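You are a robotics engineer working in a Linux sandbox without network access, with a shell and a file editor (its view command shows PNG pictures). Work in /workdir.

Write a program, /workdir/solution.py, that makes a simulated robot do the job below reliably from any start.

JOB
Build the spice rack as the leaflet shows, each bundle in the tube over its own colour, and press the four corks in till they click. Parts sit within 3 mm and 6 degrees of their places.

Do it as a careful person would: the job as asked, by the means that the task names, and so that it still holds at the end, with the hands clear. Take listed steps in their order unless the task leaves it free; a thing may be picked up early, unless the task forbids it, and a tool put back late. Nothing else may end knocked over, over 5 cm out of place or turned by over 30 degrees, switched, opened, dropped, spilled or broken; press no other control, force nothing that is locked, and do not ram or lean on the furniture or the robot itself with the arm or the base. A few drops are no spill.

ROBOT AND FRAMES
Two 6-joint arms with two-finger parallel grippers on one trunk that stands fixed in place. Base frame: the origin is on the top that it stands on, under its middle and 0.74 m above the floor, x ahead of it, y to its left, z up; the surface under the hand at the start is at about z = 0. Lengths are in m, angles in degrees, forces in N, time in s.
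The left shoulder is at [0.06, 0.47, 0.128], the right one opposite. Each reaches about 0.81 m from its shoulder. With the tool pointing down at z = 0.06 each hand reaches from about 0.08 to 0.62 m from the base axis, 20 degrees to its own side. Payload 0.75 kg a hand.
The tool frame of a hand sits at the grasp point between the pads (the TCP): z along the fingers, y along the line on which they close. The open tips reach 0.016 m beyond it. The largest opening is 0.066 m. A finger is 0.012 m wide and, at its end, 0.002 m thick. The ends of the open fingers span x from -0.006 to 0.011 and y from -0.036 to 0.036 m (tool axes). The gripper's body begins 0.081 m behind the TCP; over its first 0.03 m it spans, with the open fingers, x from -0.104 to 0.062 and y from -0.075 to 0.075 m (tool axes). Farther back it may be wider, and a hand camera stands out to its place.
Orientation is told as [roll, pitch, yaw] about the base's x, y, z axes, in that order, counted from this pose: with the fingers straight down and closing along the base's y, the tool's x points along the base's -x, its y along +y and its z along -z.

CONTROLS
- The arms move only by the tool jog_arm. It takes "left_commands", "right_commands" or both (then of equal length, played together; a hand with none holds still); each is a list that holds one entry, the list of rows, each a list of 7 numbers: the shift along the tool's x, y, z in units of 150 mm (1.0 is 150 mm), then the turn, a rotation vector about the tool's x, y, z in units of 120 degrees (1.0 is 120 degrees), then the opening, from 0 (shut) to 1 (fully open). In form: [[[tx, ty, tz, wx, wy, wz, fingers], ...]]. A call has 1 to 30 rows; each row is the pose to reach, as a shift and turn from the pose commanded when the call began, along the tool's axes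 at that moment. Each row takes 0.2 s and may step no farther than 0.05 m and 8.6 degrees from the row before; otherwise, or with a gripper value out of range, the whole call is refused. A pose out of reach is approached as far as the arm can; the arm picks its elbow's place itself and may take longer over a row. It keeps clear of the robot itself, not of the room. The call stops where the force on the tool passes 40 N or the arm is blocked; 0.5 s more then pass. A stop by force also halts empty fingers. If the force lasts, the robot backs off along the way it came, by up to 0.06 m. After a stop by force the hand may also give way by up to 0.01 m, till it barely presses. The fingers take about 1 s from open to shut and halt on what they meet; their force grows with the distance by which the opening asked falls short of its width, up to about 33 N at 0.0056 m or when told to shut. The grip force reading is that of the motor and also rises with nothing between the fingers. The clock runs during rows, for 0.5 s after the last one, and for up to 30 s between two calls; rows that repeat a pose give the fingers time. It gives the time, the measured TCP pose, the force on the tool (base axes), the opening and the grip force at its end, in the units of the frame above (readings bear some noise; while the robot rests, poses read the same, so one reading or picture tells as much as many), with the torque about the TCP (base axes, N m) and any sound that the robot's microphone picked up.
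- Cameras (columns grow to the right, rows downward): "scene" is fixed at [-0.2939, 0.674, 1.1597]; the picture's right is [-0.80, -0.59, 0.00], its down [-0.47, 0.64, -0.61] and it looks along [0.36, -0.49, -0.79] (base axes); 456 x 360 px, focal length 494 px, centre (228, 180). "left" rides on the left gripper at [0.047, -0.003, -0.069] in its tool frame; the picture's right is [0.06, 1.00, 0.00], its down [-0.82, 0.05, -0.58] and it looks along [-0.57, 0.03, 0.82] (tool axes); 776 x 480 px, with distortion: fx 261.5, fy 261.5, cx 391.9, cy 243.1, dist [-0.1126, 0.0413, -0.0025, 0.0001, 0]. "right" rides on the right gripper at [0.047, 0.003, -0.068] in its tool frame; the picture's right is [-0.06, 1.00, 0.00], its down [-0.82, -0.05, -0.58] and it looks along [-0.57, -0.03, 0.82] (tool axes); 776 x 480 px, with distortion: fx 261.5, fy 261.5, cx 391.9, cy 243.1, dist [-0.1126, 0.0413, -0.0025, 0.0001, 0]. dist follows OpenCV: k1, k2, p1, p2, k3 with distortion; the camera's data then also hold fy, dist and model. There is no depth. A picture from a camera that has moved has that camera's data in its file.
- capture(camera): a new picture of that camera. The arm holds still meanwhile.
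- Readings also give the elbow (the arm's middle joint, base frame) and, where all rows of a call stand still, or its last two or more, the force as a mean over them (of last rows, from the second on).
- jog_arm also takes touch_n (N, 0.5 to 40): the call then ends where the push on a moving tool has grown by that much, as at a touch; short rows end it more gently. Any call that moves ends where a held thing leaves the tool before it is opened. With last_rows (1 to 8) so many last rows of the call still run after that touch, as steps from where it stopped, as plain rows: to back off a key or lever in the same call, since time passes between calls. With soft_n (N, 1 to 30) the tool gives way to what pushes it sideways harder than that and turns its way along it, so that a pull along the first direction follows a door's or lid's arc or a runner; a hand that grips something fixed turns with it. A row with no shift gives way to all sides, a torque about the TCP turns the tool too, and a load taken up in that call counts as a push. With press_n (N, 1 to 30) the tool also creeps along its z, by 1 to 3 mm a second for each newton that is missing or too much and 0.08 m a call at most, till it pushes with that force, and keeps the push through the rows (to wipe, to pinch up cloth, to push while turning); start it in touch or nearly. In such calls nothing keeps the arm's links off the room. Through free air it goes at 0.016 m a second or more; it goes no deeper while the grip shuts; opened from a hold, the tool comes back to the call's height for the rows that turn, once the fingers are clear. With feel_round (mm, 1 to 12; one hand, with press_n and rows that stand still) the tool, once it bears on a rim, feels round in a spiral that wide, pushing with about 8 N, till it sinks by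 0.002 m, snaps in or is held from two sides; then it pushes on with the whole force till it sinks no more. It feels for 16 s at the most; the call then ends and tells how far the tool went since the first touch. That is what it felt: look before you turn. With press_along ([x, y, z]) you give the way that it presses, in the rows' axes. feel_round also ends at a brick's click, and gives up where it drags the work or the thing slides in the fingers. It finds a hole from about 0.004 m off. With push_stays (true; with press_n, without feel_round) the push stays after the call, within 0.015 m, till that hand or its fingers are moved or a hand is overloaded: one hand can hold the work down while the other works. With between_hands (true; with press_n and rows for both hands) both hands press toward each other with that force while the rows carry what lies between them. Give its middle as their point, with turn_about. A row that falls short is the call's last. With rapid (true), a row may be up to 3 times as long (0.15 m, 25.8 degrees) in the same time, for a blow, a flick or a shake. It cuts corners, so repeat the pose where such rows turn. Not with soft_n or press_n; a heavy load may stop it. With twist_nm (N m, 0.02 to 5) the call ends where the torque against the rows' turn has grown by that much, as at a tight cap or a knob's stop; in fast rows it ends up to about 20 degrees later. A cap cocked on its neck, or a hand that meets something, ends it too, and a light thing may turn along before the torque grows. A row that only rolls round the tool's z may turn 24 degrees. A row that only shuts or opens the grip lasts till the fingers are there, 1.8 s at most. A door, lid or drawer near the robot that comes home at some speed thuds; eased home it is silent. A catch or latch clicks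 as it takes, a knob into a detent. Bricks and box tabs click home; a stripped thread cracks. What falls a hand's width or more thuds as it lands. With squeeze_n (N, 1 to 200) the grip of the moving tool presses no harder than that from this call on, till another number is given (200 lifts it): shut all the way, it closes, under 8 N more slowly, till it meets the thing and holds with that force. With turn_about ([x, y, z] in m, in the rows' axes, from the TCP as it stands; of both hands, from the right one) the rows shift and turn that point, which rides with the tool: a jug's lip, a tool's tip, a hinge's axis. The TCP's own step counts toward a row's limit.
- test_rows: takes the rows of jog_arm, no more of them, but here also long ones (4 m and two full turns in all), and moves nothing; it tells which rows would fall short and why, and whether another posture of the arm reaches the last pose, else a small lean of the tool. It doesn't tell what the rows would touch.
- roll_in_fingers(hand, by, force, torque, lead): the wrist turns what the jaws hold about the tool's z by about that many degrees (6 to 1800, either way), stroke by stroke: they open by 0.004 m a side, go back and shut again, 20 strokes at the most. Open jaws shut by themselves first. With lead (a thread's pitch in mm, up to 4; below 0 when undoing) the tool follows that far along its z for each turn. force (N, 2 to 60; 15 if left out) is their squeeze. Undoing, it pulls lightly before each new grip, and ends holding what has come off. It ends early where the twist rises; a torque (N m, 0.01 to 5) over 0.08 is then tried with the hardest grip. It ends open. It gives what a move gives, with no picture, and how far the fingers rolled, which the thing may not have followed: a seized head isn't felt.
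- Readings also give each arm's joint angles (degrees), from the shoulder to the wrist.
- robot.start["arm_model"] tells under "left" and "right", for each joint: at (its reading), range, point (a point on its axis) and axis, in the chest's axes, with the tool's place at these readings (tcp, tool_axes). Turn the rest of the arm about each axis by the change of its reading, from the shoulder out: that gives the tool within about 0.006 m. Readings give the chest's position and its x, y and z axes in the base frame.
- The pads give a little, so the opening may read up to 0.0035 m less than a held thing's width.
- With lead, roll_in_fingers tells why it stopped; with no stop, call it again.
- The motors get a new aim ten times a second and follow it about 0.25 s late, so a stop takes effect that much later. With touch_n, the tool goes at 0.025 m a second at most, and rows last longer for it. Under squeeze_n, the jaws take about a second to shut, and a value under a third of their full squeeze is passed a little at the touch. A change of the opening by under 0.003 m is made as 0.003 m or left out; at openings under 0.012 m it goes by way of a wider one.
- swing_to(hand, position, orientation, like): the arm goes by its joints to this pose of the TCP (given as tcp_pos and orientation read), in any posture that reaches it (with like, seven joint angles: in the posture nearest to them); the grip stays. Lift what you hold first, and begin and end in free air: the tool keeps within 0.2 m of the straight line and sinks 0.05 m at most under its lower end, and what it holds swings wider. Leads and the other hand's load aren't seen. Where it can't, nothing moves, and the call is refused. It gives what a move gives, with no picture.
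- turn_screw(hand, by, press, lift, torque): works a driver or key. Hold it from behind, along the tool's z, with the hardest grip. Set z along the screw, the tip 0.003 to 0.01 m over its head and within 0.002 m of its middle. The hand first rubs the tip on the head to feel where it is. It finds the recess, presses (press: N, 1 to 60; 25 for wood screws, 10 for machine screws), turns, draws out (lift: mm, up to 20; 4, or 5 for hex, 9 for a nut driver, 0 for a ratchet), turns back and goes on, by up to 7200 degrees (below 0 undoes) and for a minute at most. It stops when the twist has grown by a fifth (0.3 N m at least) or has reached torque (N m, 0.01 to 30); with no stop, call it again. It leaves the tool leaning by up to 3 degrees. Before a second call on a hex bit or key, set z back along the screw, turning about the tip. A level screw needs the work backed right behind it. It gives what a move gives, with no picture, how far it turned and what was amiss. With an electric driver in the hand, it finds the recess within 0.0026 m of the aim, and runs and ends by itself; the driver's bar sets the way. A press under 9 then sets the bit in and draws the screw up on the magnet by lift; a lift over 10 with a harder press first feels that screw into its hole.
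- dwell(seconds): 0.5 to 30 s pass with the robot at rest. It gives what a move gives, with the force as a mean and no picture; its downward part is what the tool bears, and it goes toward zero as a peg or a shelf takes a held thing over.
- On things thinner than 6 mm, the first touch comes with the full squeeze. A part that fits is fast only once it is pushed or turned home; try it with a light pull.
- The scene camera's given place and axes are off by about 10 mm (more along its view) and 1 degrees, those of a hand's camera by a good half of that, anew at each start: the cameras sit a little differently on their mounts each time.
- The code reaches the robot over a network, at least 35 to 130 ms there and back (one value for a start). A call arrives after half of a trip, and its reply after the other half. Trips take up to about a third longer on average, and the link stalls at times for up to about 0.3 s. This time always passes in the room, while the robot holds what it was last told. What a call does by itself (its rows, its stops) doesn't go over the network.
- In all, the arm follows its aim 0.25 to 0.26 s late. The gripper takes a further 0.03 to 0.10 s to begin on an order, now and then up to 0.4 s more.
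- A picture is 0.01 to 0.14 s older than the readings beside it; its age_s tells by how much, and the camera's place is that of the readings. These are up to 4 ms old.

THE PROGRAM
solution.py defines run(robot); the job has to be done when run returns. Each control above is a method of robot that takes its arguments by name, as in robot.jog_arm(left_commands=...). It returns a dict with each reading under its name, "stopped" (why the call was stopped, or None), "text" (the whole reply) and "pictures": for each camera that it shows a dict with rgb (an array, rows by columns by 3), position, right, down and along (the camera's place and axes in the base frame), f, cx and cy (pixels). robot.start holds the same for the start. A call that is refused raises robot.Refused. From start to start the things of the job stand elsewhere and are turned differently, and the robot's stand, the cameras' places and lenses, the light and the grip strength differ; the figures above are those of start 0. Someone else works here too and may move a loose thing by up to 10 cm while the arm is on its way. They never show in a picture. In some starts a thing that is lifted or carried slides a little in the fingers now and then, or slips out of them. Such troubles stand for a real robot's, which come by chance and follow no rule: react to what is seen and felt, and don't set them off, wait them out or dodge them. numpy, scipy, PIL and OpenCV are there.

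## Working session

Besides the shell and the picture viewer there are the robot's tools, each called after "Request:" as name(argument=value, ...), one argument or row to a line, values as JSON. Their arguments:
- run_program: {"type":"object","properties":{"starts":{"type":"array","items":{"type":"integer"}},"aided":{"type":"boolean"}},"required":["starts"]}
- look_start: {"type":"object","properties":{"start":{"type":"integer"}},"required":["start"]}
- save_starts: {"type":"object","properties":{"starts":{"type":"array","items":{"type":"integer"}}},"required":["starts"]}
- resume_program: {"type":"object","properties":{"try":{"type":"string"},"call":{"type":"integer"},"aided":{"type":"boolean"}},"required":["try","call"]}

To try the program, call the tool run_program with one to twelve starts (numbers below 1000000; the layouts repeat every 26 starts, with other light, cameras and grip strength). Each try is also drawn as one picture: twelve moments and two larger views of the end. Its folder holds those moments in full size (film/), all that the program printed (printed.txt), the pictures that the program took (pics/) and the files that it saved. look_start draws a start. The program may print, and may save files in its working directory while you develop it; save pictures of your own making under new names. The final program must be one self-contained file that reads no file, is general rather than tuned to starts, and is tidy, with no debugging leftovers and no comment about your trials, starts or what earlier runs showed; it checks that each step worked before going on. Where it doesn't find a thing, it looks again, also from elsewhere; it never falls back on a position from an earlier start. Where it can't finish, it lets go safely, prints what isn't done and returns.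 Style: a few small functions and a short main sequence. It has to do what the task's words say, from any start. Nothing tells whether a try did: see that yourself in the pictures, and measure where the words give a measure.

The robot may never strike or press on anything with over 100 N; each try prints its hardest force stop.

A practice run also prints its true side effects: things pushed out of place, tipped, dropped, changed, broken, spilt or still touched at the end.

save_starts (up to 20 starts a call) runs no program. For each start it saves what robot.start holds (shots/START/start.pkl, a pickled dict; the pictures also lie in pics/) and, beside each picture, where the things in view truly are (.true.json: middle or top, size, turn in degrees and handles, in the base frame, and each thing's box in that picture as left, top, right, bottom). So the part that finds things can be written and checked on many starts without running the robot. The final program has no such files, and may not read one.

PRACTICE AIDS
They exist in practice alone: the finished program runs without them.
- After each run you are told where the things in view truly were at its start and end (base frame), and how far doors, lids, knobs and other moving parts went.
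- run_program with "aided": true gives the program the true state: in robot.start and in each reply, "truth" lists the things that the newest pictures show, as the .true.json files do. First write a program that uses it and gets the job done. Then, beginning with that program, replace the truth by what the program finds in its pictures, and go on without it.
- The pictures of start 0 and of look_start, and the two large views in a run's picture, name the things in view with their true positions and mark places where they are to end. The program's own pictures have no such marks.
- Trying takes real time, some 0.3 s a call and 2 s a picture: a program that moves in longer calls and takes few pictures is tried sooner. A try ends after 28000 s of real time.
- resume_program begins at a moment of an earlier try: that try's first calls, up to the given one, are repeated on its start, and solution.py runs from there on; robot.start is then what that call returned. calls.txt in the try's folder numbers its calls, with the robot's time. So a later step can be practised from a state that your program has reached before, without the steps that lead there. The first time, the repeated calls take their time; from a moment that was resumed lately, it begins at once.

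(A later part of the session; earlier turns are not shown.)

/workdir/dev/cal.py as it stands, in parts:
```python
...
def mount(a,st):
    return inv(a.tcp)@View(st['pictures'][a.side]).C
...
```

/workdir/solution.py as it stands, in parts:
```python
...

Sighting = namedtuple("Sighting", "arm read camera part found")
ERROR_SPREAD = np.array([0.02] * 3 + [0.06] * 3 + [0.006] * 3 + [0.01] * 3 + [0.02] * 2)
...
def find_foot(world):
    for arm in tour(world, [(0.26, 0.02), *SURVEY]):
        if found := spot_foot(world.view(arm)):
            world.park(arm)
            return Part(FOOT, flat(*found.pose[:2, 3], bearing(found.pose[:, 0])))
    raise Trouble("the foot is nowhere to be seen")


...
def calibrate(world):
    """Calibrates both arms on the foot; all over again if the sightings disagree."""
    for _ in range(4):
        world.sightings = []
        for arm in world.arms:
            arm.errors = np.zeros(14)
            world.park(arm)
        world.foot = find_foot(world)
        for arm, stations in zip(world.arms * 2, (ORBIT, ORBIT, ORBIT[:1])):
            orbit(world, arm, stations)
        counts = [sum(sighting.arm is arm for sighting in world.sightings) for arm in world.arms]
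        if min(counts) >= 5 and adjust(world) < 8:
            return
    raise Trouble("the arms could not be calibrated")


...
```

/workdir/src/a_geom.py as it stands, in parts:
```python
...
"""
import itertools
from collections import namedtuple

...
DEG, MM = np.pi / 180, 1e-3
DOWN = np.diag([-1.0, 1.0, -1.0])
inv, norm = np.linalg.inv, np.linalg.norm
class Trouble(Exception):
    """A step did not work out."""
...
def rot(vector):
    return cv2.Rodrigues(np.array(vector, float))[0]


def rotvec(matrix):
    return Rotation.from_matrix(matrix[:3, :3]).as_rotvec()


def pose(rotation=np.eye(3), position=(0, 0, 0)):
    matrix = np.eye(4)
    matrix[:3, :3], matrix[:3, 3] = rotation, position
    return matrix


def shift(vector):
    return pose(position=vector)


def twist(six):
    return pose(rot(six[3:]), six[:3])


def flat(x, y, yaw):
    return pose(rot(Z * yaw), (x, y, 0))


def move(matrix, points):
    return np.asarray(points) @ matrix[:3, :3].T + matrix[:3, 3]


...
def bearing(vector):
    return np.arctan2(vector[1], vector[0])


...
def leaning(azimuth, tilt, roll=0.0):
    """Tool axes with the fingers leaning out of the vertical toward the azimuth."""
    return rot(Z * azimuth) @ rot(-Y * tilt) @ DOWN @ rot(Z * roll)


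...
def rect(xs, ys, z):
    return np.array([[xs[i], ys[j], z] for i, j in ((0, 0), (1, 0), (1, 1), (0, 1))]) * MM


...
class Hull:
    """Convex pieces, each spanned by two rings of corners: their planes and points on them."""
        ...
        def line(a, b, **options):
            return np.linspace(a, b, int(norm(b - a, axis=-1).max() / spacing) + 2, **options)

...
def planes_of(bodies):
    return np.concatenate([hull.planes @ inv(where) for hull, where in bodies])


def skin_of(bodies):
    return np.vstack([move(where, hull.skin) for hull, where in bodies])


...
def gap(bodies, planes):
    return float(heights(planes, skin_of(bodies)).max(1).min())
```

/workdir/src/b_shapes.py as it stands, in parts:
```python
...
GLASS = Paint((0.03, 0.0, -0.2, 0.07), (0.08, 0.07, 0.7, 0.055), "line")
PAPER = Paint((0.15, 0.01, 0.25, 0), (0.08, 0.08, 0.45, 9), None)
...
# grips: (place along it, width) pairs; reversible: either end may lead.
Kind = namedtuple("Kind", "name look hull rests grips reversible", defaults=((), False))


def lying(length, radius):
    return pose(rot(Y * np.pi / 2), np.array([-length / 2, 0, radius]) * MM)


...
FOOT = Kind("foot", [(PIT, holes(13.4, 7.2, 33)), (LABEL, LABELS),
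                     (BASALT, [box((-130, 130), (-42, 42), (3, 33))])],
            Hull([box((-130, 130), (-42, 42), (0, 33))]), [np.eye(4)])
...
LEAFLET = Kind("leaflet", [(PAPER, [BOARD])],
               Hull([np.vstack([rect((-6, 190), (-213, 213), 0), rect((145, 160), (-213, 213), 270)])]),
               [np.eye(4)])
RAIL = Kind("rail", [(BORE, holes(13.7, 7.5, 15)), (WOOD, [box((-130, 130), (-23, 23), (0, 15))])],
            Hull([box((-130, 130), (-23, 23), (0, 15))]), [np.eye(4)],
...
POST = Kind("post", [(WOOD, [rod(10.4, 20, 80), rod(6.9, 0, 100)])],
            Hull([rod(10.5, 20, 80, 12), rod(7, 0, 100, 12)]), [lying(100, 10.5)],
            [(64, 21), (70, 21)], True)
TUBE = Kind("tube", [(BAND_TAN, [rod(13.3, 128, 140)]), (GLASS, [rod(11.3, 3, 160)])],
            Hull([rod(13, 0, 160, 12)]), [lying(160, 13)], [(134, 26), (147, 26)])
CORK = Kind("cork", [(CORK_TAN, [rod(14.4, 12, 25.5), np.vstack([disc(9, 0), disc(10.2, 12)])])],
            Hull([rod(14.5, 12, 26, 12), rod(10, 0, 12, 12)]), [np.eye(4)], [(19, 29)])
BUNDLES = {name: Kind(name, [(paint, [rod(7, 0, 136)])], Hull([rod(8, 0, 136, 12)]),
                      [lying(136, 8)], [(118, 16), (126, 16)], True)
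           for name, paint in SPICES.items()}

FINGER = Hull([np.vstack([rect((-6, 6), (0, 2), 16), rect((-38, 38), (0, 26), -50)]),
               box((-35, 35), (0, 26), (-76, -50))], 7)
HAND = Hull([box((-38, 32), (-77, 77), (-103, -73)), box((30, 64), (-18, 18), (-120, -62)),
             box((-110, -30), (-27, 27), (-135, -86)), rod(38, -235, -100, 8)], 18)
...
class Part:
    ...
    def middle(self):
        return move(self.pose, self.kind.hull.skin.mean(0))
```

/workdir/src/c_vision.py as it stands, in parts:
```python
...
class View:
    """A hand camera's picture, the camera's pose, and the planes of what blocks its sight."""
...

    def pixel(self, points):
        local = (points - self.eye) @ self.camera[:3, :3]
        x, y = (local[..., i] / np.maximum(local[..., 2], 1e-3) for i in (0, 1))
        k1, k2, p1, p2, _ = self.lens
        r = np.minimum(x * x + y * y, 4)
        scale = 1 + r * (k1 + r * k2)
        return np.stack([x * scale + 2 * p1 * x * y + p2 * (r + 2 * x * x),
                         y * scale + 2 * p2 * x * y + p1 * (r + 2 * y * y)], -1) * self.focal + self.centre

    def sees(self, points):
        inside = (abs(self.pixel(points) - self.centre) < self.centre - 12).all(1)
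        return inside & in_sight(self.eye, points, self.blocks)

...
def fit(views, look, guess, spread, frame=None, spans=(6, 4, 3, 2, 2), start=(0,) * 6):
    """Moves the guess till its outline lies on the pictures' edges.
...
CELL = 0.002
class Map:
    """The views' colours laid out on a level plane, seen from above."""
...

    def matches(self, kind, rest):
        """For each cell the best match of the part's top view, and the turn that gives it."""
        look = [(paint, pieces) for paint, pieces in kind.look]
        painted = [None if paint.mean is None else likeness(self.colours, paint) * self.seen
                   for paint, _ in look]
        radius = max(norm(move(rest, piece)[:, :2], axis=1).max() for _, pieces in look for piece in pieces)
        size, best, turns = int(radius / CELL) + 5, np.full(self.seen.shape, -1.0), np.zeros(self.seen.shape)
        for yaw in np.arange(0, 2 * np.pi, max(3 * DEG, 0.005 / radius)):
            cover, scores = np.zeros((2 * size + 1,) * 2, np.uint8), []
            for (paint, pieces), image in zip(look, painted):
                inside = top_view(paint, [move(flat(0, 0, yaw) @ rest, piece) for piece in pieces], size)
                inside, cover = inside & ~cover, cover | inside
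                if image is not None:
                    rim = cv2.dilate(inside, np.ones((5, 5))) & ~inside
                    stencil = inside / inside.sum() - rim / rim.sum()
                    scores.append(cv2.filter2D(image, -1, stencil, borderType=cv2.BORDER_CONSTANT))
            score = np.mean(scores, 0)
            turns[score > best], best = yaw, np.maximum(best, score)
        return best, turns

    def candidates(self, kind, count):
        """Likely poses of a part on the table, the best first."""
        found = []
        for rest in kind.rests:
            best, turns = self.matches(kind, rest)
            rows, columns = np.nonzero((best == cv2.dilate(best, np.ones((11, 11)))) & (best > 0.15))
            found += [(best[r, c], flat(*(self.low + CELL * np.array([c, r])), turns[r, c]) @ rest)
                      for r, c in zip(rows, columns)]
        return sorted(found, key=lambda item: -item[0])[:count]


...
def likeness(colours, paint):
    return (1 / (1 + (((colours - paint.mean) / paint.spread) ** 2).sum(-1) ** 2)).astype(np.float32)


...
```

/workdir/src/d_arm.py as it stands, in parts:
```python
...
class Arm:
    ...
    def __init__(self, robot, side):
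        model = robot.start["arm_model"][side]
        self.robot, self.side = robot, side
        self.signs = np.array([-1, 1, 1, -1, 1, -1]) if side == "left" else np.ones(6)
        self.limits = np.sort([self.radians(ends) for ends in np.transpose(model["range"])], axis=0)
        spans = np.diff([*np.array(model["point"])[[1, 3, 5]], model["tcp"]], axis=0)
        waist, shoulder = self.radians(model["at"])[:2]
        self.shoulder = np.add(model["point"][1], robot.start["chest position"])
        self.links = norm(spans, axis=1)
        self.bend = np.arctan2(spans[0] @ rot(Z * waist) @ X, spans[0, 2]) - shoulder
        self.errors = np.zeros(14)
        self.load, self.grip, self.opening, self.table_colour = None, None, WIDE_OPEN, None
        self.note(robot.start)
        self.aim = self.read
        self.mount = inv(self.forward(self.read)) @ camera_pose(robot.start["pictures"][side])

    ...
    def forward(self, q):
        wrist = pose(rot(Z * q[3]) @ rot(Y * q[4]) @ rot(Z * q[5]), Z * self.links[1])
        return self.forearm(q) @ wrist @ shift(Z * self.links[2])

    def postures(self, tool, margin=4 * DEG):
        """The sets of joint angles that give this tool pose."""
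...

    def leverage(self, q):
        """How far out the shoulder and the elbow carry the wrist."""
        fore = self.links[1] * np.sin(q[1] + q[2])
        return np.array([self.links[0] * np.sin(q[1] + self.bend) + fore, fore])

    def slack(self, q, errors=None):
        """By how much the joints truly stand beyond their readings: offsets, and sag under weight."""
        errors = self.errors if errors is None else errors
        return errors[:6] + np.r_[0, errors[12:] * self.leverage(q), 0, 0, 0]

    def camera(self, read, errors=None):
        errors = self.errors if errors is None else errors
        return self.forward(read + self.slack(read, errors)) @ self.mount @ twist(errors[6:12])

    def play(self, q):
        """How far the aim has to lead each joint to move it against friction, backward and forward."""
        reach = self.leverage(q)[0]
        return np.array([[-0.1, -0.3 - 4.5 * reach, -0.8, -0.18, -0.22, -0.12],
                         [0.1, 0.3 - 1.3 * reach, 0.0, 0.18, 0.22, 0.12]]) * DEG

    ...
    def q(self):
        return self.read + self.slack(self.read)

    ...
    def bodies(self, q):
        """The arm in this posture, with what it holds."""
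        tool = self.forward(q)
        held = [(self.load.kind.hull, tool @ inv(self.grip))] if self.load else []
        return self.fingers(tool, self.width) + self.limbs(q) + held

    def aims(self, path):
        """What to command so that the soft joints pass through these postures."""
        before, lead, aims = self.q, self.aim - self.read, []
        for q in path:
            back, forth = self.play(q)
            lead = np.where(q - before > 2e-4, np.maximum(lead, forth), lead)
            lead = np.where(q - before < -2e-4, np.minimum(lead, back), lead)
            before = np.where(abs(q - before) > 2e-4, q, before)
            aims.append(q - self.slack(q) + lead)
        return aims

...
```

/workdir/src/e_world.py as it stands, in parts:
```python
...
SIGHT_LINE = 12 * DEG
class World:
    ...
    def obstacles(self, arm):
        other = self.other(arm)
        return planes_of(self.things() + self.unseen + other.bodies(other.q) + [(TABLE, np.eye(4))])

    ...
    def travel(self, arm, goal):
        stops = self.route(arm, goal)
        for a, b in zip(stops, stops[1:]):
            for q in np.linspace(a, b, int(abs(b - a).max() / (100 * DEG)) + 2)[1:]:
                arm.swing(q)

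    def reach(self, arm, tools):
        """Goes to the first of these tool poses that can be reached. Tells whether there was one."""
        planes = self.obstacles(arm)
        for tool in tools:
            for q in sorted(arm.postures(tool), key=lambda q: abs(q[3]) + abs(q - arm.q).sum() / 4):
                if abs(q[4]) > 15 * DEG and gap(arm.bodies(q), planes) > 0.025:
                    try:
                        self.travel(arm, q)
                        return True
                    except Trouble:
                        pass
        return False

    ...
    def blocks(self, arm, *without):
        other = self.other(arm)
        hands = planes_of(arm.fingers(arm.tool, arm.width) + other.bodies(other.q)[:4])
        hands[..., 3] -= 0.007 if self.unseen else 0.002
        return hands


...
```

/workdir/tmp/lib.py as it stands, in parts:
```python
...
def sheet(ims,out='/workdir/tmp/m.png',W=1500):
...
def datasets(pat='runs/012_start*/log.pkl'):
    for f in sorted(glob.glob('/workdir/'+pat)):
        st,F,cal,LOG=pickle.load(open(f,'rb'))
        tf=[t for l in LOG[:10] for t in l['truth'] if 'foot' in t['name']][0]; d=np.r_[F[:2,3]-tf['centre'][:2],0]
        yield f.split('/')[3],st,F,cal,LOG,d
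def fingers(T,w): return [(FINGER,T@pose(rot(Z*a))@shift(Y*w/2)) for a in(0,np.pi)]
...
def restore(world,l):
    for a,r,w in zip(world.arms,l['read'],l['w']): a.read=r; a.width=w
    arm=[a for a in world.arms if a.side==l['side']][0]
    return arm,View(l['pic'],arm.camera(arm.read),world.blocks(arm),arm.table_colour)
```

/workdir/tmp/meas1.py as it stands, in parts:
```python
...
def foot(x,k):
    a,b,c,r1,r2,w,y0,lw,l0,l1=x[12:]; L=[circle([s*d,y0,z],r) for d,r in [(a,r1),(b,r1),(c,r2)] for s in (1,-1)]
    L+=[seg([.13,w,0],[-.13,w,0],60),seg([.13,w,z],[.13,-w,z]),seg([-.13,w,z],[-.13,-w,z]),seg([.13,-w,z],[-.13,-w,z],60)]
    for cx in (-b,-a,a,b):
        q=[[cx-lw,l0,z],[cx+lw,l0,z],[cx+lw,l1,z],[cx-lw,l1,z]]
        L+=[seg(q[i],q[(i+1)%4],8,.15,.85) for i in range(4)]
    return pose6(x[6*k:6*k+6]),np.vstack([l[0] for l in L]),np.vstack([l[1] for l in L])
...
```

View /workdir/tmp/m.png

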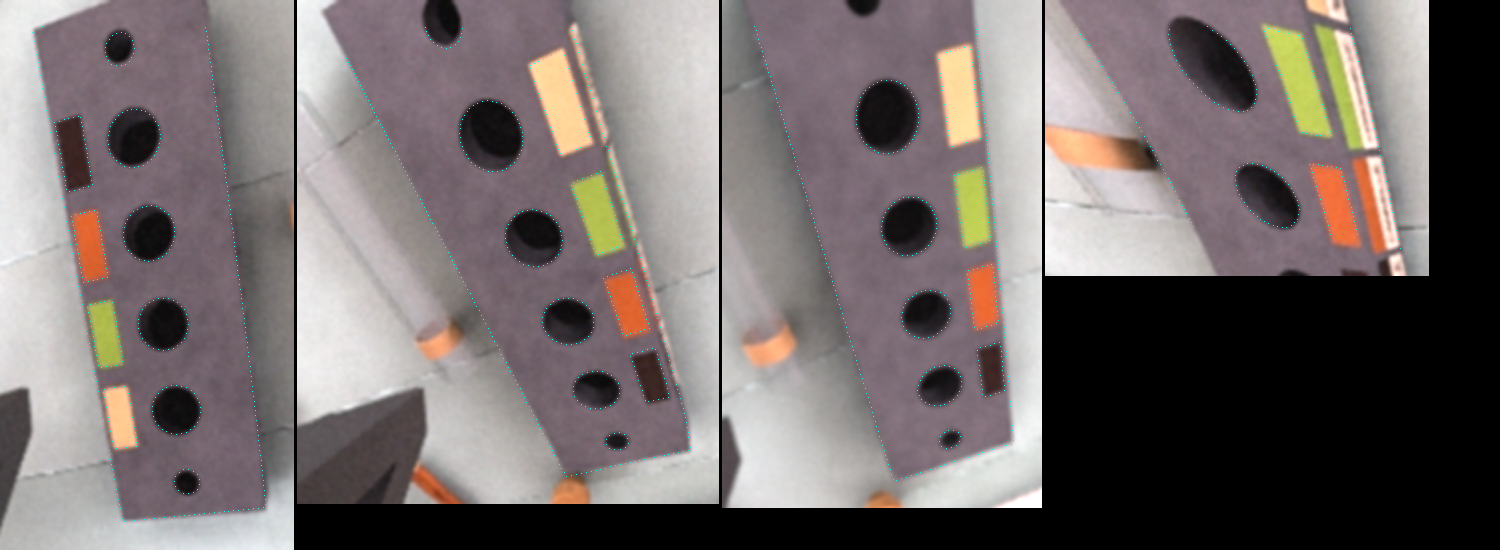

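```bash
cd /workdir && python - <<'E'
import re
s=open('src/d_arm.py').read()
a=s.index('    def leverage'); b=s.index('    def play')
s=s[:a]+'''    def camera(self, read, errors=None):
        """The camera's pose at these joint readings. errors: six joint offsets, six of the mount."""
        errors = self.errors if errors is None else errors
        return self.forward(read + errors[:6]) @ self.mount @ twist(errors[6:])

'''+s[b:]
s=s.replace("reach = self.leverage(q)[0]","reach = self.links[:2] @ np.sin([q[1] + self.bend, q[1] + q[2]])")
s=s.replace("self.read + self.slack(self.read)","self.read + self.errors[:6]").replace("q - self.slack(q)","q - self.errors[:6]").replace("np.zeros(14)","np.zeros(12)")
open('src/d_arm.py','w').write(s)

s=open('src/c_vision.py').read()
s=s.replace("score = np.mean(scores, 0)","score = np.maximum(scores, 0).prod(0) ** (1 / len(scores))")
s=s.replace("        look = [(paint, pieces) for paint, pieces in kind.look]\n","")
s=s.replace("def matches(self, kind, rest):","def matches(self, look, rest):").replace("self.matches(kind, rest)","self.matches(kind.look, rest)")
s=s.replace('''    def matches(self''','''    def erase(self, part):
        corners = (skin_of([part.body])[:, :2] - self.low) / CELL
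        cv2.fillConvexPoly(self.seen, cv2.convexHull(corners.round().astype(np.int32)), 0)

    def matches(self''')
s=s.replace('''    def pixel(self''','''    def behind(self, bodies):
        """The same view, with these bodies in its way too."""
        view = copy.copy(self)
        view.blocks = np.concatenate([self.blocks, *(planes_of([body]) for body in bodies)])
        return view

    def pixel(self''')
open('src/c_vision.py','w').write(s)
s=open('src/a_geom.py').read()
s=s.replace("import itertools\n","import copy\nimport itertools\n")
open('src/a_geom.py','w').write(s)
s=open('src/b_shapes.py').read()
s=s.replace('''RAIL = Kind(''','''LEAFLET_EDGE = LEAFLET._replace(look=[(PAPER, [rect((0, 16), (-210, 210), 0)])])
RAIL = Kind(''')
s=s.replace('''

FINGER = Hull(''','''
KIT = [(RAIL, 1), (POST, 2), (CORK, 4), *((kind, 1) for kind in BUNDLES.values()), (TUBE, 4)]

FINGER = Hull(''')
open('src/b_shapes.py','w').write(s)

s=open('src/e_world.py').read()
a=s.index('    def reach(');
s=s[:a]+'''    def postures(self, arm, tools):
        """The postures for these tool poses that have room and keep the wrist well bent."""
        planes = self.obstacles(arm)
        for tool in tools:
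            for q in sorted(arm.postures(tool), key=lambda q: abs(q[3])):
                if abs(q[4]) > 15 * DEG and gap(arm.bodies(q), planes) > 0.025:
                    yield q

    def reach(self, arm, postures):
        """Goes to the first of these postures that there is a way to. Tells whether there was one."""
        for q in itertools.islice(postures, 6):
            with contextlib.suppress(Trouble):
                self.travel(arm, q)
                return True
        return False

    def park(self, arm):
        side = np.sign(arm.shoulder[1])
        tools = [pose(DOWN, (0.25, side * y, z)) for y in (0.4, 0.5) for z in (0.25, 0.32)]
        if norm((arm.tool - tools[0])[:3]) > 0.1:
            self.reach(arm, self.postures(arm, tools))

    def view(self, arm):
        """A new picture from this hand."""
        return self.view_of(arm, self.robot.capture(camera=arm.side)["pictures"][arm.side])

    def view_of(self, arm, picture):
        other = self.other(arm)
        hands = planes_of(arm.fingers(arm.tool, arm.width) + other.bodies(other.q)[:4])
        hands[..., 3] -= 0.007 if self.unseen else 0.002
        view = View(picture, arm.camera(arm.read), hands, arm.table_colour)
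        view.arm, view.read = arm, arm.read
        return view


def looking(arm, point, azimuth, slant, distance, roll=0):
    """The tool pose from which the hand's camera looks at the point."""
    axes = leaning(azimuth, slant, roll)
    return pose(axes @ rot(Y * SIGHT_LINE), point - axes[:, 2] * distance) @ shift(-arm.mount[:3, 3])
'''
open('src/e_world.py','w').write(s)
s=open('src/a_geom.py').read()
s=s.replace("import copy\n","import contextlib\nimport copy\n")
open('src/a_geom.py','w').write(s)
E
cat > src/f_survey.py <<'E'


# ---------------------------------------------------------------- calibrating and finding

Sighting = namedtuple("Sighting", "view part found")
ERROR_SPREAD = np.repeat([0.02, 0.06, 0.006, 0.01], 3)
TABLE_CORNERS = (0.03, -0.62), (0.7, 0.62)
LOOSELY, ON_TABLE = (20, 20, 20, 4, 4, 4), (6, 6, 0.3, 0.1, 0.1, 4)
WIDE_SPANS = (12, 8, 6, 4, 3, 2, 2)
SURVEY = [(0.2, 0.12), (0.37, 0.12), (0.48, 0.32), (0.34, 0.35), (0.2, 0.38)]


def adjust(world):
    """Fits both arms' errors and the sighted parts' places to all sightings. Gives the misfits."""
    parts = list(dict.fromkeys(sighting.part for sighting in world.sightings))
    floor = np.diag([2e-4] * 3 + [1e-3] * 3) ** 2
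    weights = [inv(np.linalg.cholesky(4 * sighting.found.cover + floor)) for sighting in world.sightings]

    def unpack(values):
        places = [shift(part.pose[:3, 3]) @ flat(*step) @ pose(part.pose[:3, :3])
                  for part, step in zip(parts, values[24:].reshape(-1, 3))]
        return dict(zip(world.arms, values[:24].reshape(2, 12))), dict(zip(parts, places))

    def misfits(values):
        errors, places = unpack(values)
        rows = [values[:24] / np.tile(ERROR_SPREAD, 2), values[24:]]
        for (view, part, found), weight in zip(world.sightings, weights):
            expected = view.camera @ inv(view.arm.camera(view.read, errors[view.arm])) @ places[part]
            rows.append(weight @ np.r_[(expected - found.pose)[:3, 3], rotvec(expected @ inv(found.pose))])
        return np.concatenate(rows)

    start = np.r_[world.arms[0].errors, world.arms[1].errors, np.zeros(3 * len(parts))]
    best = least_squares(misfits, start, x_scale=1e-3, loss="soft_l1", f_scale=2, ftol=1e-3, max_nfev=15)
    errors, places = unpack(best.x)
    for arm in world.arms:
        arm.errors = errors[arm]
    for part in parts:
        part.pose = places[part]
    return abs(best.fun[len(start):]).reshape(-1, 6).max(1)


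def sight(view, part):
    """Fits the part in this one picture, beginning where the present calibration expects it."""
    guess = view.camera @ inv(view.arm.camera(view.read)) @ part.pose
    return Sighting(view, part, fit([view], part.kind.look, guess, LOOSELY, spans=(3, 2, 2)))


def spot_foot(view, guess=None):
    """The foot as this one picture shows it, if it does."""
    fits = [fit([view], FOOT.look, guess, LOOSELY, spans=spans)
            for spans in (WIDE_SPANS, WIDE_SPANS[3:]) if guess is not None]
    if all(found.score < 0.8 for found in fits):
        corners = TABLE_CORNERS if guess is None else (guess[:3, 3] - 0.22, guess[:3, 3] + 0.22)
        fits += [fit([view], FOOT.look, where, LOOSELY, spans=WIDE_SPANS)
                 for _, where in Map([view], 0.033, *corners).candidates(FOOT, 2)]
    return max((found for found in fits if found.score > 0.65), key=lambda found: found.score, default=None)


def tour(world, spots):
    """Pictures from each hand over these spots of its side of the table."""
    for arm in world.arms:
        world.park(world.other(arm))
        for x, y in spots:
            tools = [pose(DOWN, (x, y * np.sign(arm.shoulder[1]), z)) for z in (0.22, 0.27, 0.31)]
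            if world.reach(arm, world.postures(arm, tools)):
                yield world.view(arm)


def find_foot(world):
    for view in tour(world, [(0.26, 0.02), *SURVEY]):
        if found := spot_foot(view):
            return Part(FOOT, flat(*found.pose[:2, 3], bearing(found.pose[:, 0])))
    raise Trouble("the foot is nowhere to be seen")


def orbit(world, arm, count):
    """Sights the foot from postures as unlike as can be, refining the calibration with each."""
    def apart(q, others):
        return min(norm((q - other) * (1, 2, 1, 0.5, 1, 0.3)) for other in others)

    world.park(world.other(arm))
    top, used = move(world.foot.pose, Z * 0.033), []
    left = list(world.postures(arm, [
        looking(arm, top, azimuth * DEG, slant * DEG, distance, roll) for azimuth in range(0, 360, 30)
        for slant, distance in ((15, 0.22), (35, 0.2), (45, 0.26), (55, 0.2)) for roll in (0, np.pi)]))
    for _ in range(min(len(left), count + 5)):
        left.sort(key=lambda q: apart(q, used) if used else -apart(q, [arm.q]))
        if len(used) < count and world.reach(arm, [left.pop()]):
            view = world.view(arm)
            if found := spot_foot(view, world.foot.pose):
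                world.sightings.append(Sighting(view, world.foot, found))
                used.append(arm.q)
                adjust(world)


def calibrate(world):
    """Calibrates both arms on the foot; all over again if the sightings disagree."""
    for _ in range(4):
        world.sightings = []
        for arm in world.arms:
            arm.errors = np.zeros(12)
        world.foot = find_foot(world)
        for arm, count in zip(world.arms * 2, (9, 9, 1)):
            orbit(world, arm, count)
        world.sightings = [sight(view, part) for view, part, _ in world.sightings]
        scores = [[found.score for view, _, found in world.sightings if view.arm is arm] for arm in world.arms]
        if all(len(some) >= 6 and min(some) > 0.55 for some in scores) and np.median(adjust(world)) < 4:
            return
    raise Trouble("the arms could not be calibrated")


def nearest_views(views, part, count):
    seeing = [view for view in views if view.sees(skin_of([part.body])).mean() > 0.7]
    return sorted(seeing, key=lambda view: norm(view.eye - part.middle))[:count]


def find(chart, views, kind, count, known):
    """Up to count parts of this kind, the clearest first, that keep clear of the known ones."""
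    merits, found = {}, []
    for score, guess in chart.candidates(kind, 2 * count + 3):
        part = Part(kind, guess)
        if near := nearest_views(views, part, 2):
            fitted = fit(near, kind.look, guess, ON_TABLE, shift(part.middle))
            part.pose, merits[part] = fitted.pose, score * fitted.score
    for part in sorted(merits, key=merits.get, reverse=True):
        clear = all(gap([part.body], planes_of([other.body])) > -0.004 for other in known + found)
        if len(found) < count and clear and merits[part] > kind.merit:
            found.append(part)
            chart.erase(part)
    return found


def find_leaflet(chart, views):
    guesses = [where for _, where in chart.candidates(LEAFLET_EDGE, 6)]
    guesses = [flat(*where[:2, 3], np.arctan(where[1, 0] / where[0, 0])) for where in guesses]
    fits = [fit(views, LEAFLET.look, guess, (15, 15, 1, 0.1, 2, 3), spans=WIDE_SPANS) for guess in guesses]
    best = max(fits, key=lambda found: found.score, default=None)
    return [Part(LEAFLET, best.pose)] if best and best.score > 0.35 else []
E
python - <<'E'
s=open('/workdir/src/b_shapes.py').read()
s=s.replace('"name look hull rests grips reversible", defaults=((), False))','"name look hull rests grips reversible merit", defaults=((), False, 0.0))')
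open('/workdir/src/b_shapes.py','w').write(s)
s=open('/workdir/tmp/lib.py').read()
s=s.replace("return arm,View(l['pic'],arm.camera(arm.read),world.blocks(arm),arm.table_colour)","return arm,world.view_of(arm,l['pic'])")
open('/workdir/tmp/lib.py','w').write(s)
E
cat > tmp/a.py <<'E'
from lib import *
def truthmatch(part,truth):
    d=[(norm(part.middle[:2]-t['centre'][:2]),t) for t in truth if part.kind.name in t['name']]
    return min(d,key=lambda x:x[0]) if d else (9,None)
for name,st,F,cal,LOG,d in datasets():
    t0=time.time(); V=[view(l) for l in LOG if l['tag']=='survey']; truth={(t['name'],tuple(t['centre'])):t for l in LOG[:10] for t in l['truth']}.values()
    known=[Part(FOOT,F)]; V=[v.behind([known[0].body]) for v in V]
    chart=Map(V,.012,*TABLE_CORNERS); known+=find_leaflet(chart,V); print(name,'leaf',[(p.pose[:3,3],bearing(p.pose[:,0])/DEG) for p in known[1:]],[t['centre'] for t in truth if 'leaf' in t['name']])
    for kind,count in KIT:
        merits={}
        for score,guess in chart.candidates(kind,2*count+3):
            part=Part(kind,guess)
            if near:=nearest_views(V,part,2):
                f=fit(near,kind.look,guess,ON_TABLE,shift(part.middle)); part.pose=f.pose; merits[part]=(score*f.score,score,f.score)
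        found=[]; s=''
        for part in sorted(merits,key=merits.get,reverse=True):
            if all(gap([part.body],planes_of([o.body]))>-.004 for o in known+found):
                s+=' %.2f*%.2f(%d)'%(*merits[part][1:],truthmatch(part,truth)[0]*1000)
                if len(found)<count: found.append(part); chart.erase(part)
                else: break
        known+=found; print('  ',kind.name,s)
    print(round(time.time()-t0))
E
cd tmp; python a.py
```

```text
012_start14 leaf [(array([ 0.52,  0.08, -0.  ]), np.float64(0.9622830073079985))] []
   rail  0.66*0.93(7)
   post  0.74*0.91(7) 0.47*0.27(259)
   cork  0.86*0.89(9) 0.81*0.79(7) 0.64*0.53(14) 0.82*0.32(8)
   vanilla  0.37*0.73(30) 0.46*0.27(3)
   cinnamon  0.40*0.27(249)
   lemongrass  0.54*0.42(5) 0.48*0.29(47)
   vetiver 
   tube  0.34*0.41(8) 0.34*0.38(7) 0.27*0.32(0) 0.26*0.24(6)
15
012_start17 leaf [(array([ 0.52,  0.01, -0.  ]), np.float64(-0.7665107526557566))] [[0.616, 0.014, 0.133]]
   rail  0.67*0.71(4)
   post  0.73*0.99(5) 0.63*0.76(4) 0.48*0.30(235)
   cork  0.80*0.80(6) 0.74*0.75(4) 0.72*0.74(4) 0.82*0.62(4)
   vanilla  0.55*0.86(4) 0.44*0.90(32)
   cinnamon  0.60*0.85(5) 0.49*0.54(32)
   lemongrass  0.60*0.67(4) 0.51*0.58(26)
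   vetiver  0.70*0.72(5)
   tube  0.43*0.42(3) 0.47*0.35(4) 0.39*0.35(4) 0.31*0.35(9)
15
012_start21 leaf [(array([ 0.53,  0.07, -0.  ]), np.float64(0.26312602705137716))] []
   rail  0.67*0.99(3)
   post  0.73*0.82(1) 0.62*0.61(4) 0.43*0.28(320)
   cork  0.79*1.00(6) 0.67*1.00(5) 0.82*0.73(4) 0.76*0.75(6)
   vanilla  0.56*0.48(6) 0.46*0.49(38)
   cinnamon  0.55*0.70(9) 0.46*0.63(25)
   lemongrass  0.60*0.72(7) 0.52*0.53(13)
   vetiver  0.72*0.66(6)
   tube  0.37*0.35(9) 0.40*0.30(5) 0.33*0.35(5) 0.18*0.16(95)
15
012_start3 leaf [(array([ 0.52, -0.02, -0.  ]), np.float64(0.02889714143938467))] []
   rail  0.68*0.88(2)
   post  0.75*0.85(3) 0.63*0.93(2) 0.45*0.40(225)
   cork  0.86*0.96(3) 0.83*0.79(1) 0.77*0.81(2) 0.69*0.73(2)
   vanilla  0.59*0.93(3) 0.48*0.59(34)
   cinnamon  0.60*0.83(2) 0.48*0.63(29)
   lemongrass  0.62*0.63(2) 0.53*0.67(25)
   vetiver  0.70*0.66(2)
   tube  0.33*0.43(4) 0.39*0.35(2) 0.18*0.32(59)
14
012_start5 leaf [(array([ 0.47, -0.03,  0.  ]), np.float64(0.17352938731782785))] [[0.568, -0.03, 0.133]]
   rail  0.68*0.91(1)
   post  0.70*0.89(1) 0.56*0.71(5) 0.50*0.29(267)
   cork  0.86*0.84(3) 0.81*0.89(2) 0.78*0.91(3) 0.84*0.82(3)
   vanilla  0.60*0.79(4) 0.49*0.64(26)
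   cinnamon  0.57*0.73(3) 0.46*0.51(28)
   lemongrass  0.62*0.78(4) 0.50*0.49(29)
   vetiver  0.74*0.66(4) 0.16*0.20(117)
   tube  0.41*0.52(4) 0.41*0.47(4) 0.43*0.39(3) 0.34*0.36(5)
17
012_start8 leaf [(array([ 0.52, -0.03, -0.  ]), np.float64(-0.564928541386652))] [[0.618, -0.03, 0.133]]
   rail  0.59*0.76(1)
   post  0.72*0.88(3) 0.61*0.78(2) 0.48*0.25(283)
   cork  0.78*0.89(3) 0.80*0.85(2) 0.84*0.78(3) 0.83*0.78(4)
   vanilla  0.58*0.82(0) 0.48*0.74(31)
   cinnamon  0.53*0.85(2) 0.43*0.55(30)
   lemongrass  0.53*0.61(33) 0.60*0.40(4)
   vetiver  0.69*0.70(3) 0.17*0.11(157)
   tube  0.41*0.63(1) 0.43*0.39(2) 0.37*0.37(3)
18
```

```bash
cd /workdir && cat > tmp/b.py <<'E'
from lib import *
ims=[]
for name,st,F,cal,LOG,d in datasets():
    if name[9:] not in('14','3','8','21'): continue
    V=[view(l) for l in LOG if l['tag']=='survey']; truth={(t['name'],tuple(t['centre'])):t for l in LOG[:10] for t in l['truth']}.values()
    print([v.table_colour.round() for v in V])
    chart=Map(V,.012,(.08,-.48),(.62,.08))
    c=chart.colours; g=np.exp(c[...,2]-(c[...,0]+c[...,1])/3); rgb=np.dstack([g*np.exp(c[...,0]),g,g*np.exp(c[...,1])])*150*chart.seen[...,None]
    im=cv2.resize(np.clip(rgb,0,255).astype(np.uint8),None,fx=2,fy=2,interpolation=cv2.INTER_CUBIC)
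    gl=cv2.resize((likeness(c,GLASS)*255).astype(np.uint8),None,fx=2,fy=2)
    for s,w in chart.candidates(TUBE,9):
        a,b=((move(w,[Z*0,Z*.16])[:,:2]-chart.low)/CELL*2).astype(int); cv2.line(im,a,b,(255,0,0),1); cv2.putText(im,'%.2f'%s,b,0,.4,(0,0,255))
    ims+=[im[:, 20:-50]]+[np.dstack([gl]*3)[:,20:-50]]*(name[9:] in('3','8'))
sheet(ims)
E
cd tmp; python b.py
```

```text
[array([120., 136., 132.], dtype=float32), array([107., 121., 118.], dtype=float32), array([114., 130., 128.], dtype=float32), array([123., 140., 137.], dtype=float32), array([114., 130., 126.], dtype=float32), array([154., 174., 164.], dtype=float32), array([126., 143., 134.], dtype=float32), array([129., 147., 140.], dtype=float32), array([146., 165., 155.], dtype=float32), array([144., 164., 154.], dtype=float32)]
[array([101., 111., 105.], dtype=float32), array([108., 117., 111.], dtype=float32), array([110., 120., 113.], dtype=float32), array([106., 116., 110.], dtype=float32), array([120., 131., 124.], dtype=float32), array([109., 121., 114.], dtype=float32), array([ 94., 105.,  99.], dtype=float32), array([85., 94., 88.], dtype=float32), array([ 95., 105.,  99.], dtype=float32), array([85., 94., 88.], dtype=float32)]
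[array([112., 123., 110.], dtype=float32), array([100., 111., 100.], dtype=float32), array([101., 112., 100.], dtype=float32), array([108., 119., 107.], dtype=float32), array([107., 118., 105.], dtype=float32), array([124., 131., 113.], dtype=float32), array([119., 126., 109.], dtype=float32), array([100., 104.,  89.], dtype=float32), array([113., 118., 101.], dtype=float32), array([105., 111.,  95.], dtype=float32)]
[array([136., 142., 122.], dtype=float32), array([129., 136., 117.], dtype=float32), array([131., 138., 118.], dtype=float32), array([136., 141., 122.], dtype=float32), array([124., 130., 110.], dtype=float32), array([135., 145., 125.], dtype=float32), array([143., 156., 134.], dtype=float32), array([131., 142., 121.], dtype=float32), array([136., 147., 125.], dtype=float32), array([118., 129., 109.], dtype=float32)]
```

View /workdir/tmp/m.png

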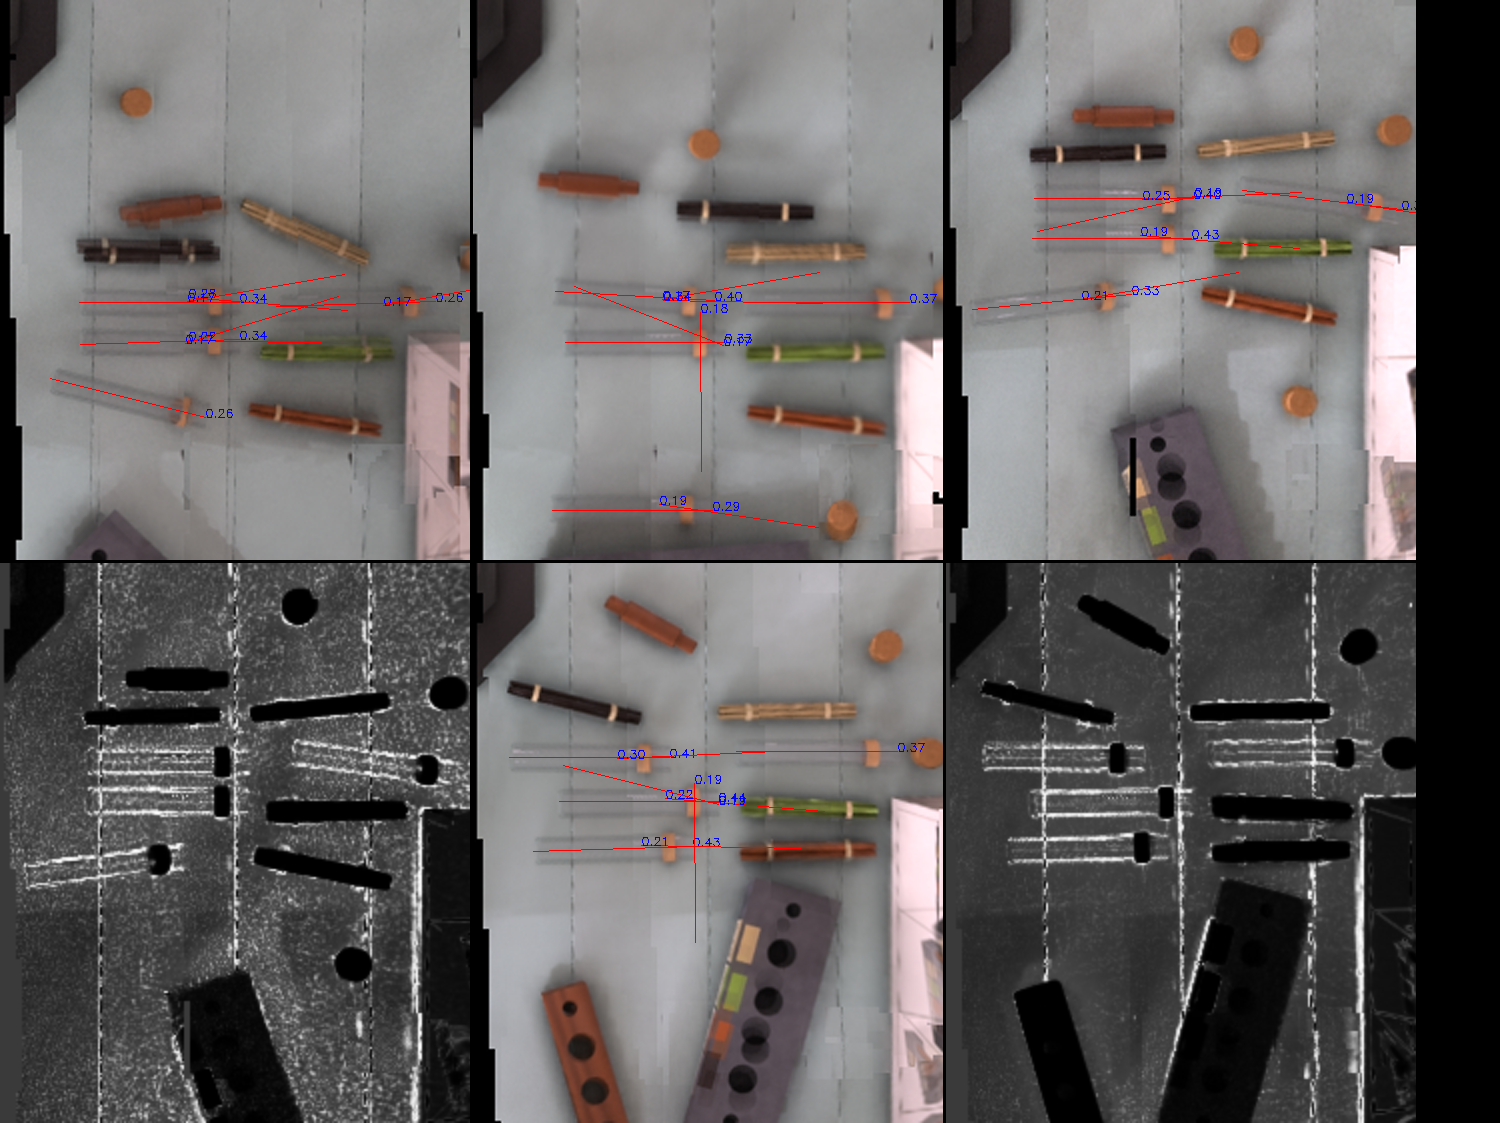

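```bash
cd /workdir && python - <<'E'
s=open('src/b_shapes.py').read()
s=s.replace('''def lying(length, radius):
    return pose(rot(Y * np.pi / 2), np.array([-length / 2, 0, radius]) * MM)''','''def lying(anchor, radius):
    return pose(rot(Y * np.pi / 2), np.array([-anchor, 0, radius]) * MM)''')
s=s.replace("lying(100, 10.5)","lying(50, 10.5)").replace("lying(160, 13)","lying(134, 13)").replace("lying(136, 8)","lying(68, 8)")
open('src/b_shapes.py','w').write(s)
s=open('src/f_survey.py').read()
s=s.replace('''    seeing = [view for view in views if view.sees(skin_of([part.body])).mean() > 0.7]
    return sorted(seeing, key=lambda view: norm(view.eye - part.middle))[:count]''','''    worth = {view: view.sees(skin_of([part.body])).mean() / norm(view.eye - part.middle) ** 2 for view in views}
    return [view for view in sorted(views, key=worth.get, reverse=True)[:count] if worth[view] > 2]''')
s=s.replace("score * fitted.score","score * min(fitted.score / kind.clarity, 1)").replace("merits[part] > kind.merit","merits[part] > kind.merit")
open('src/f_survey.py','w').write(s)
E
cd tmp; sed -i 's/(score\*f.score,score,f.score)/(score*(f.score if kind in (POST,CORK,RAIL) else 1),score,f.score)/' a.py; python a.py
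```

```text
012_start14 leaf [(array([ 0.52,  0.08, -0.  ]), np.float64(0.9622830073079985))] []
   rail  0.66*0.93(7)
   post  0.74*0.91(7) 0.52*0.89(9) 0.47*0.32(259)
   cork  0.86*0.89(9) 0.81*0.79(7) 0.64*0.53(14) 0.82*0.32(8)
   vanilla  0.46*0.27(3) 0.38*0.24(36)
   cinnamon  0.58*0.55(6) 0.48*0.53(40)
   lemongrass  0.54*0.42(5) 0.48*0.29(47)
   vetiver  0.70*0.34(9)
   tube  0.34*0.27(2) 0.34*0.29(5) 0.28*0.24(6) 0.27*0.30(7)
18
012_start17 leaf [(array([ 0.52,  0.01, -0.  ]), np.float64(-0.7665107526557566))] [[0.616, 0.014, 0.133]]
   rail  0.67*0.71(4)
   post  0.73*0.99(5) 0.63*0.76(4) 0.48*0.32(235)
   cork  0.80*0.80(6) 0.74*0.75(4) 0.72*0.74(4) 0.82*0.62(4)
   vanilla  0.55*0.86(4) 0.45*0.67(32)
   cinnamon  0.60*0.85(5) 0.49*0.60(32)
   lemongrass  0.60*0.67(4) 0.51*0.57(35)
   vetiver  0.70*0.72(5)
   tube  0.47*0.26(3) 0.43*0.34(6) 0.37*0.35(4) 0.31*0.35(9)
17
012_start21 leaf [(array([ 0.53,  0.07, -0.  ]), np.float64(0.26312602705137716))] []
   rail  0.67*0.84(3)
   post  0.73*0.82(1) 0.62*0.61(4) 0.43*0.39(320)
   cork  0.79*1.00(6) 0.67*1.00(5) 0.82*0.73(4) 0.76*0.63(6)
   vanilla  0.56*0.48(6) 0.46*0.36(25)
   cinnamon  0.55*0.84(9) 0.46*0.63(25)
   lemongrass  0.60*0.72(7) 0.52*0.53(13)
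   vetiver  0.72*0.66(6)
   tube  0.40*0.45(6) 0.37*0.35(9) 0.33*0.40(6) 0.29*0.13(6)
16
012_start3 leaf [(array([ 0.52, -0.02, -0.  ]), np.float64(0.02889714143938467))] []
   rail  0.68*0.88(2)
   post  0.75*0.85(3) 0.63*0.93(2) 0.45*0.40(225)
   cork  0.86*0.96(3) 0.83*0.79(1) 0.77*0.81(2) 0.69*0.73(2)
   vanilla  0.59*0.75(2) 0.48*0.56(27)
   cinnamon  0.60*0.80(1) 0.49*0.60(34)
   lemongrass  0.62*0.63(2) 0.53*0.56(22)
   vetiver  0.70*0.66(2)
   tube  0.43*0.43(4) 0.40*0.40(4) 0.37*0.35(2) 0.34*0.43(4)
16
012_start5 leaf [(array([ 0.47, -0.03,  0.  ]), np.float64(0.17352938731782785))] [[0.568, -0.03, 0.133]]
   rail  0.68*0.91(1)
   post  0.70*0.89(1) 0.56*0.71(5) 0.50*0.29(267)
   cork  0.86*0.84(3) 0.81*0.89(2) 0.78*0.91(3) 0.84*0.82(3)
   vanilla  0.60*0.79(4) 0.49*0.64(26)
   cinnamon  0.57*0.73(3) 0.46*0.51(28)
   lemongrass  0.62*0.78(4) 0.50*0.49(29)
   vetiver  0.74*0.66(4) 0.18*0.16(157)
   tube  0.43*0.39(3) 0.41*0.41(4) 0.41*0.47(4) 0.33*0.36(5)
16
012_start8 leaf [(array([ 0.52, -0.03, -0.  ]), np.float64(-0.564928541386652))] [[0.618, -0.03, 0.133]]
   rail  0.59*0.76(1)
   post  0.72*0.88(3) 0.61*0.78(2) 0.48*0.25(283)
   cork  0.78*0.89(3) 0.80*0.85(2) 0.84*0.78(3) 0.83*0.78(4)
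   vanilla  0.58*0.82(0) 0.48*0.74(31)
   cinnamon  0.53*0.85(2) 0.43*0.55(30)
   lemongrass  0.60*0.62(3) 0.53*0.50(31)
   vetiver  0.69*0.70(3) 0.17*0.11(157)
   tube  0.44*0.43(0) 0.42*0.40(2) 0.41*0.63(1) 0.37*0.37(3)
15
```

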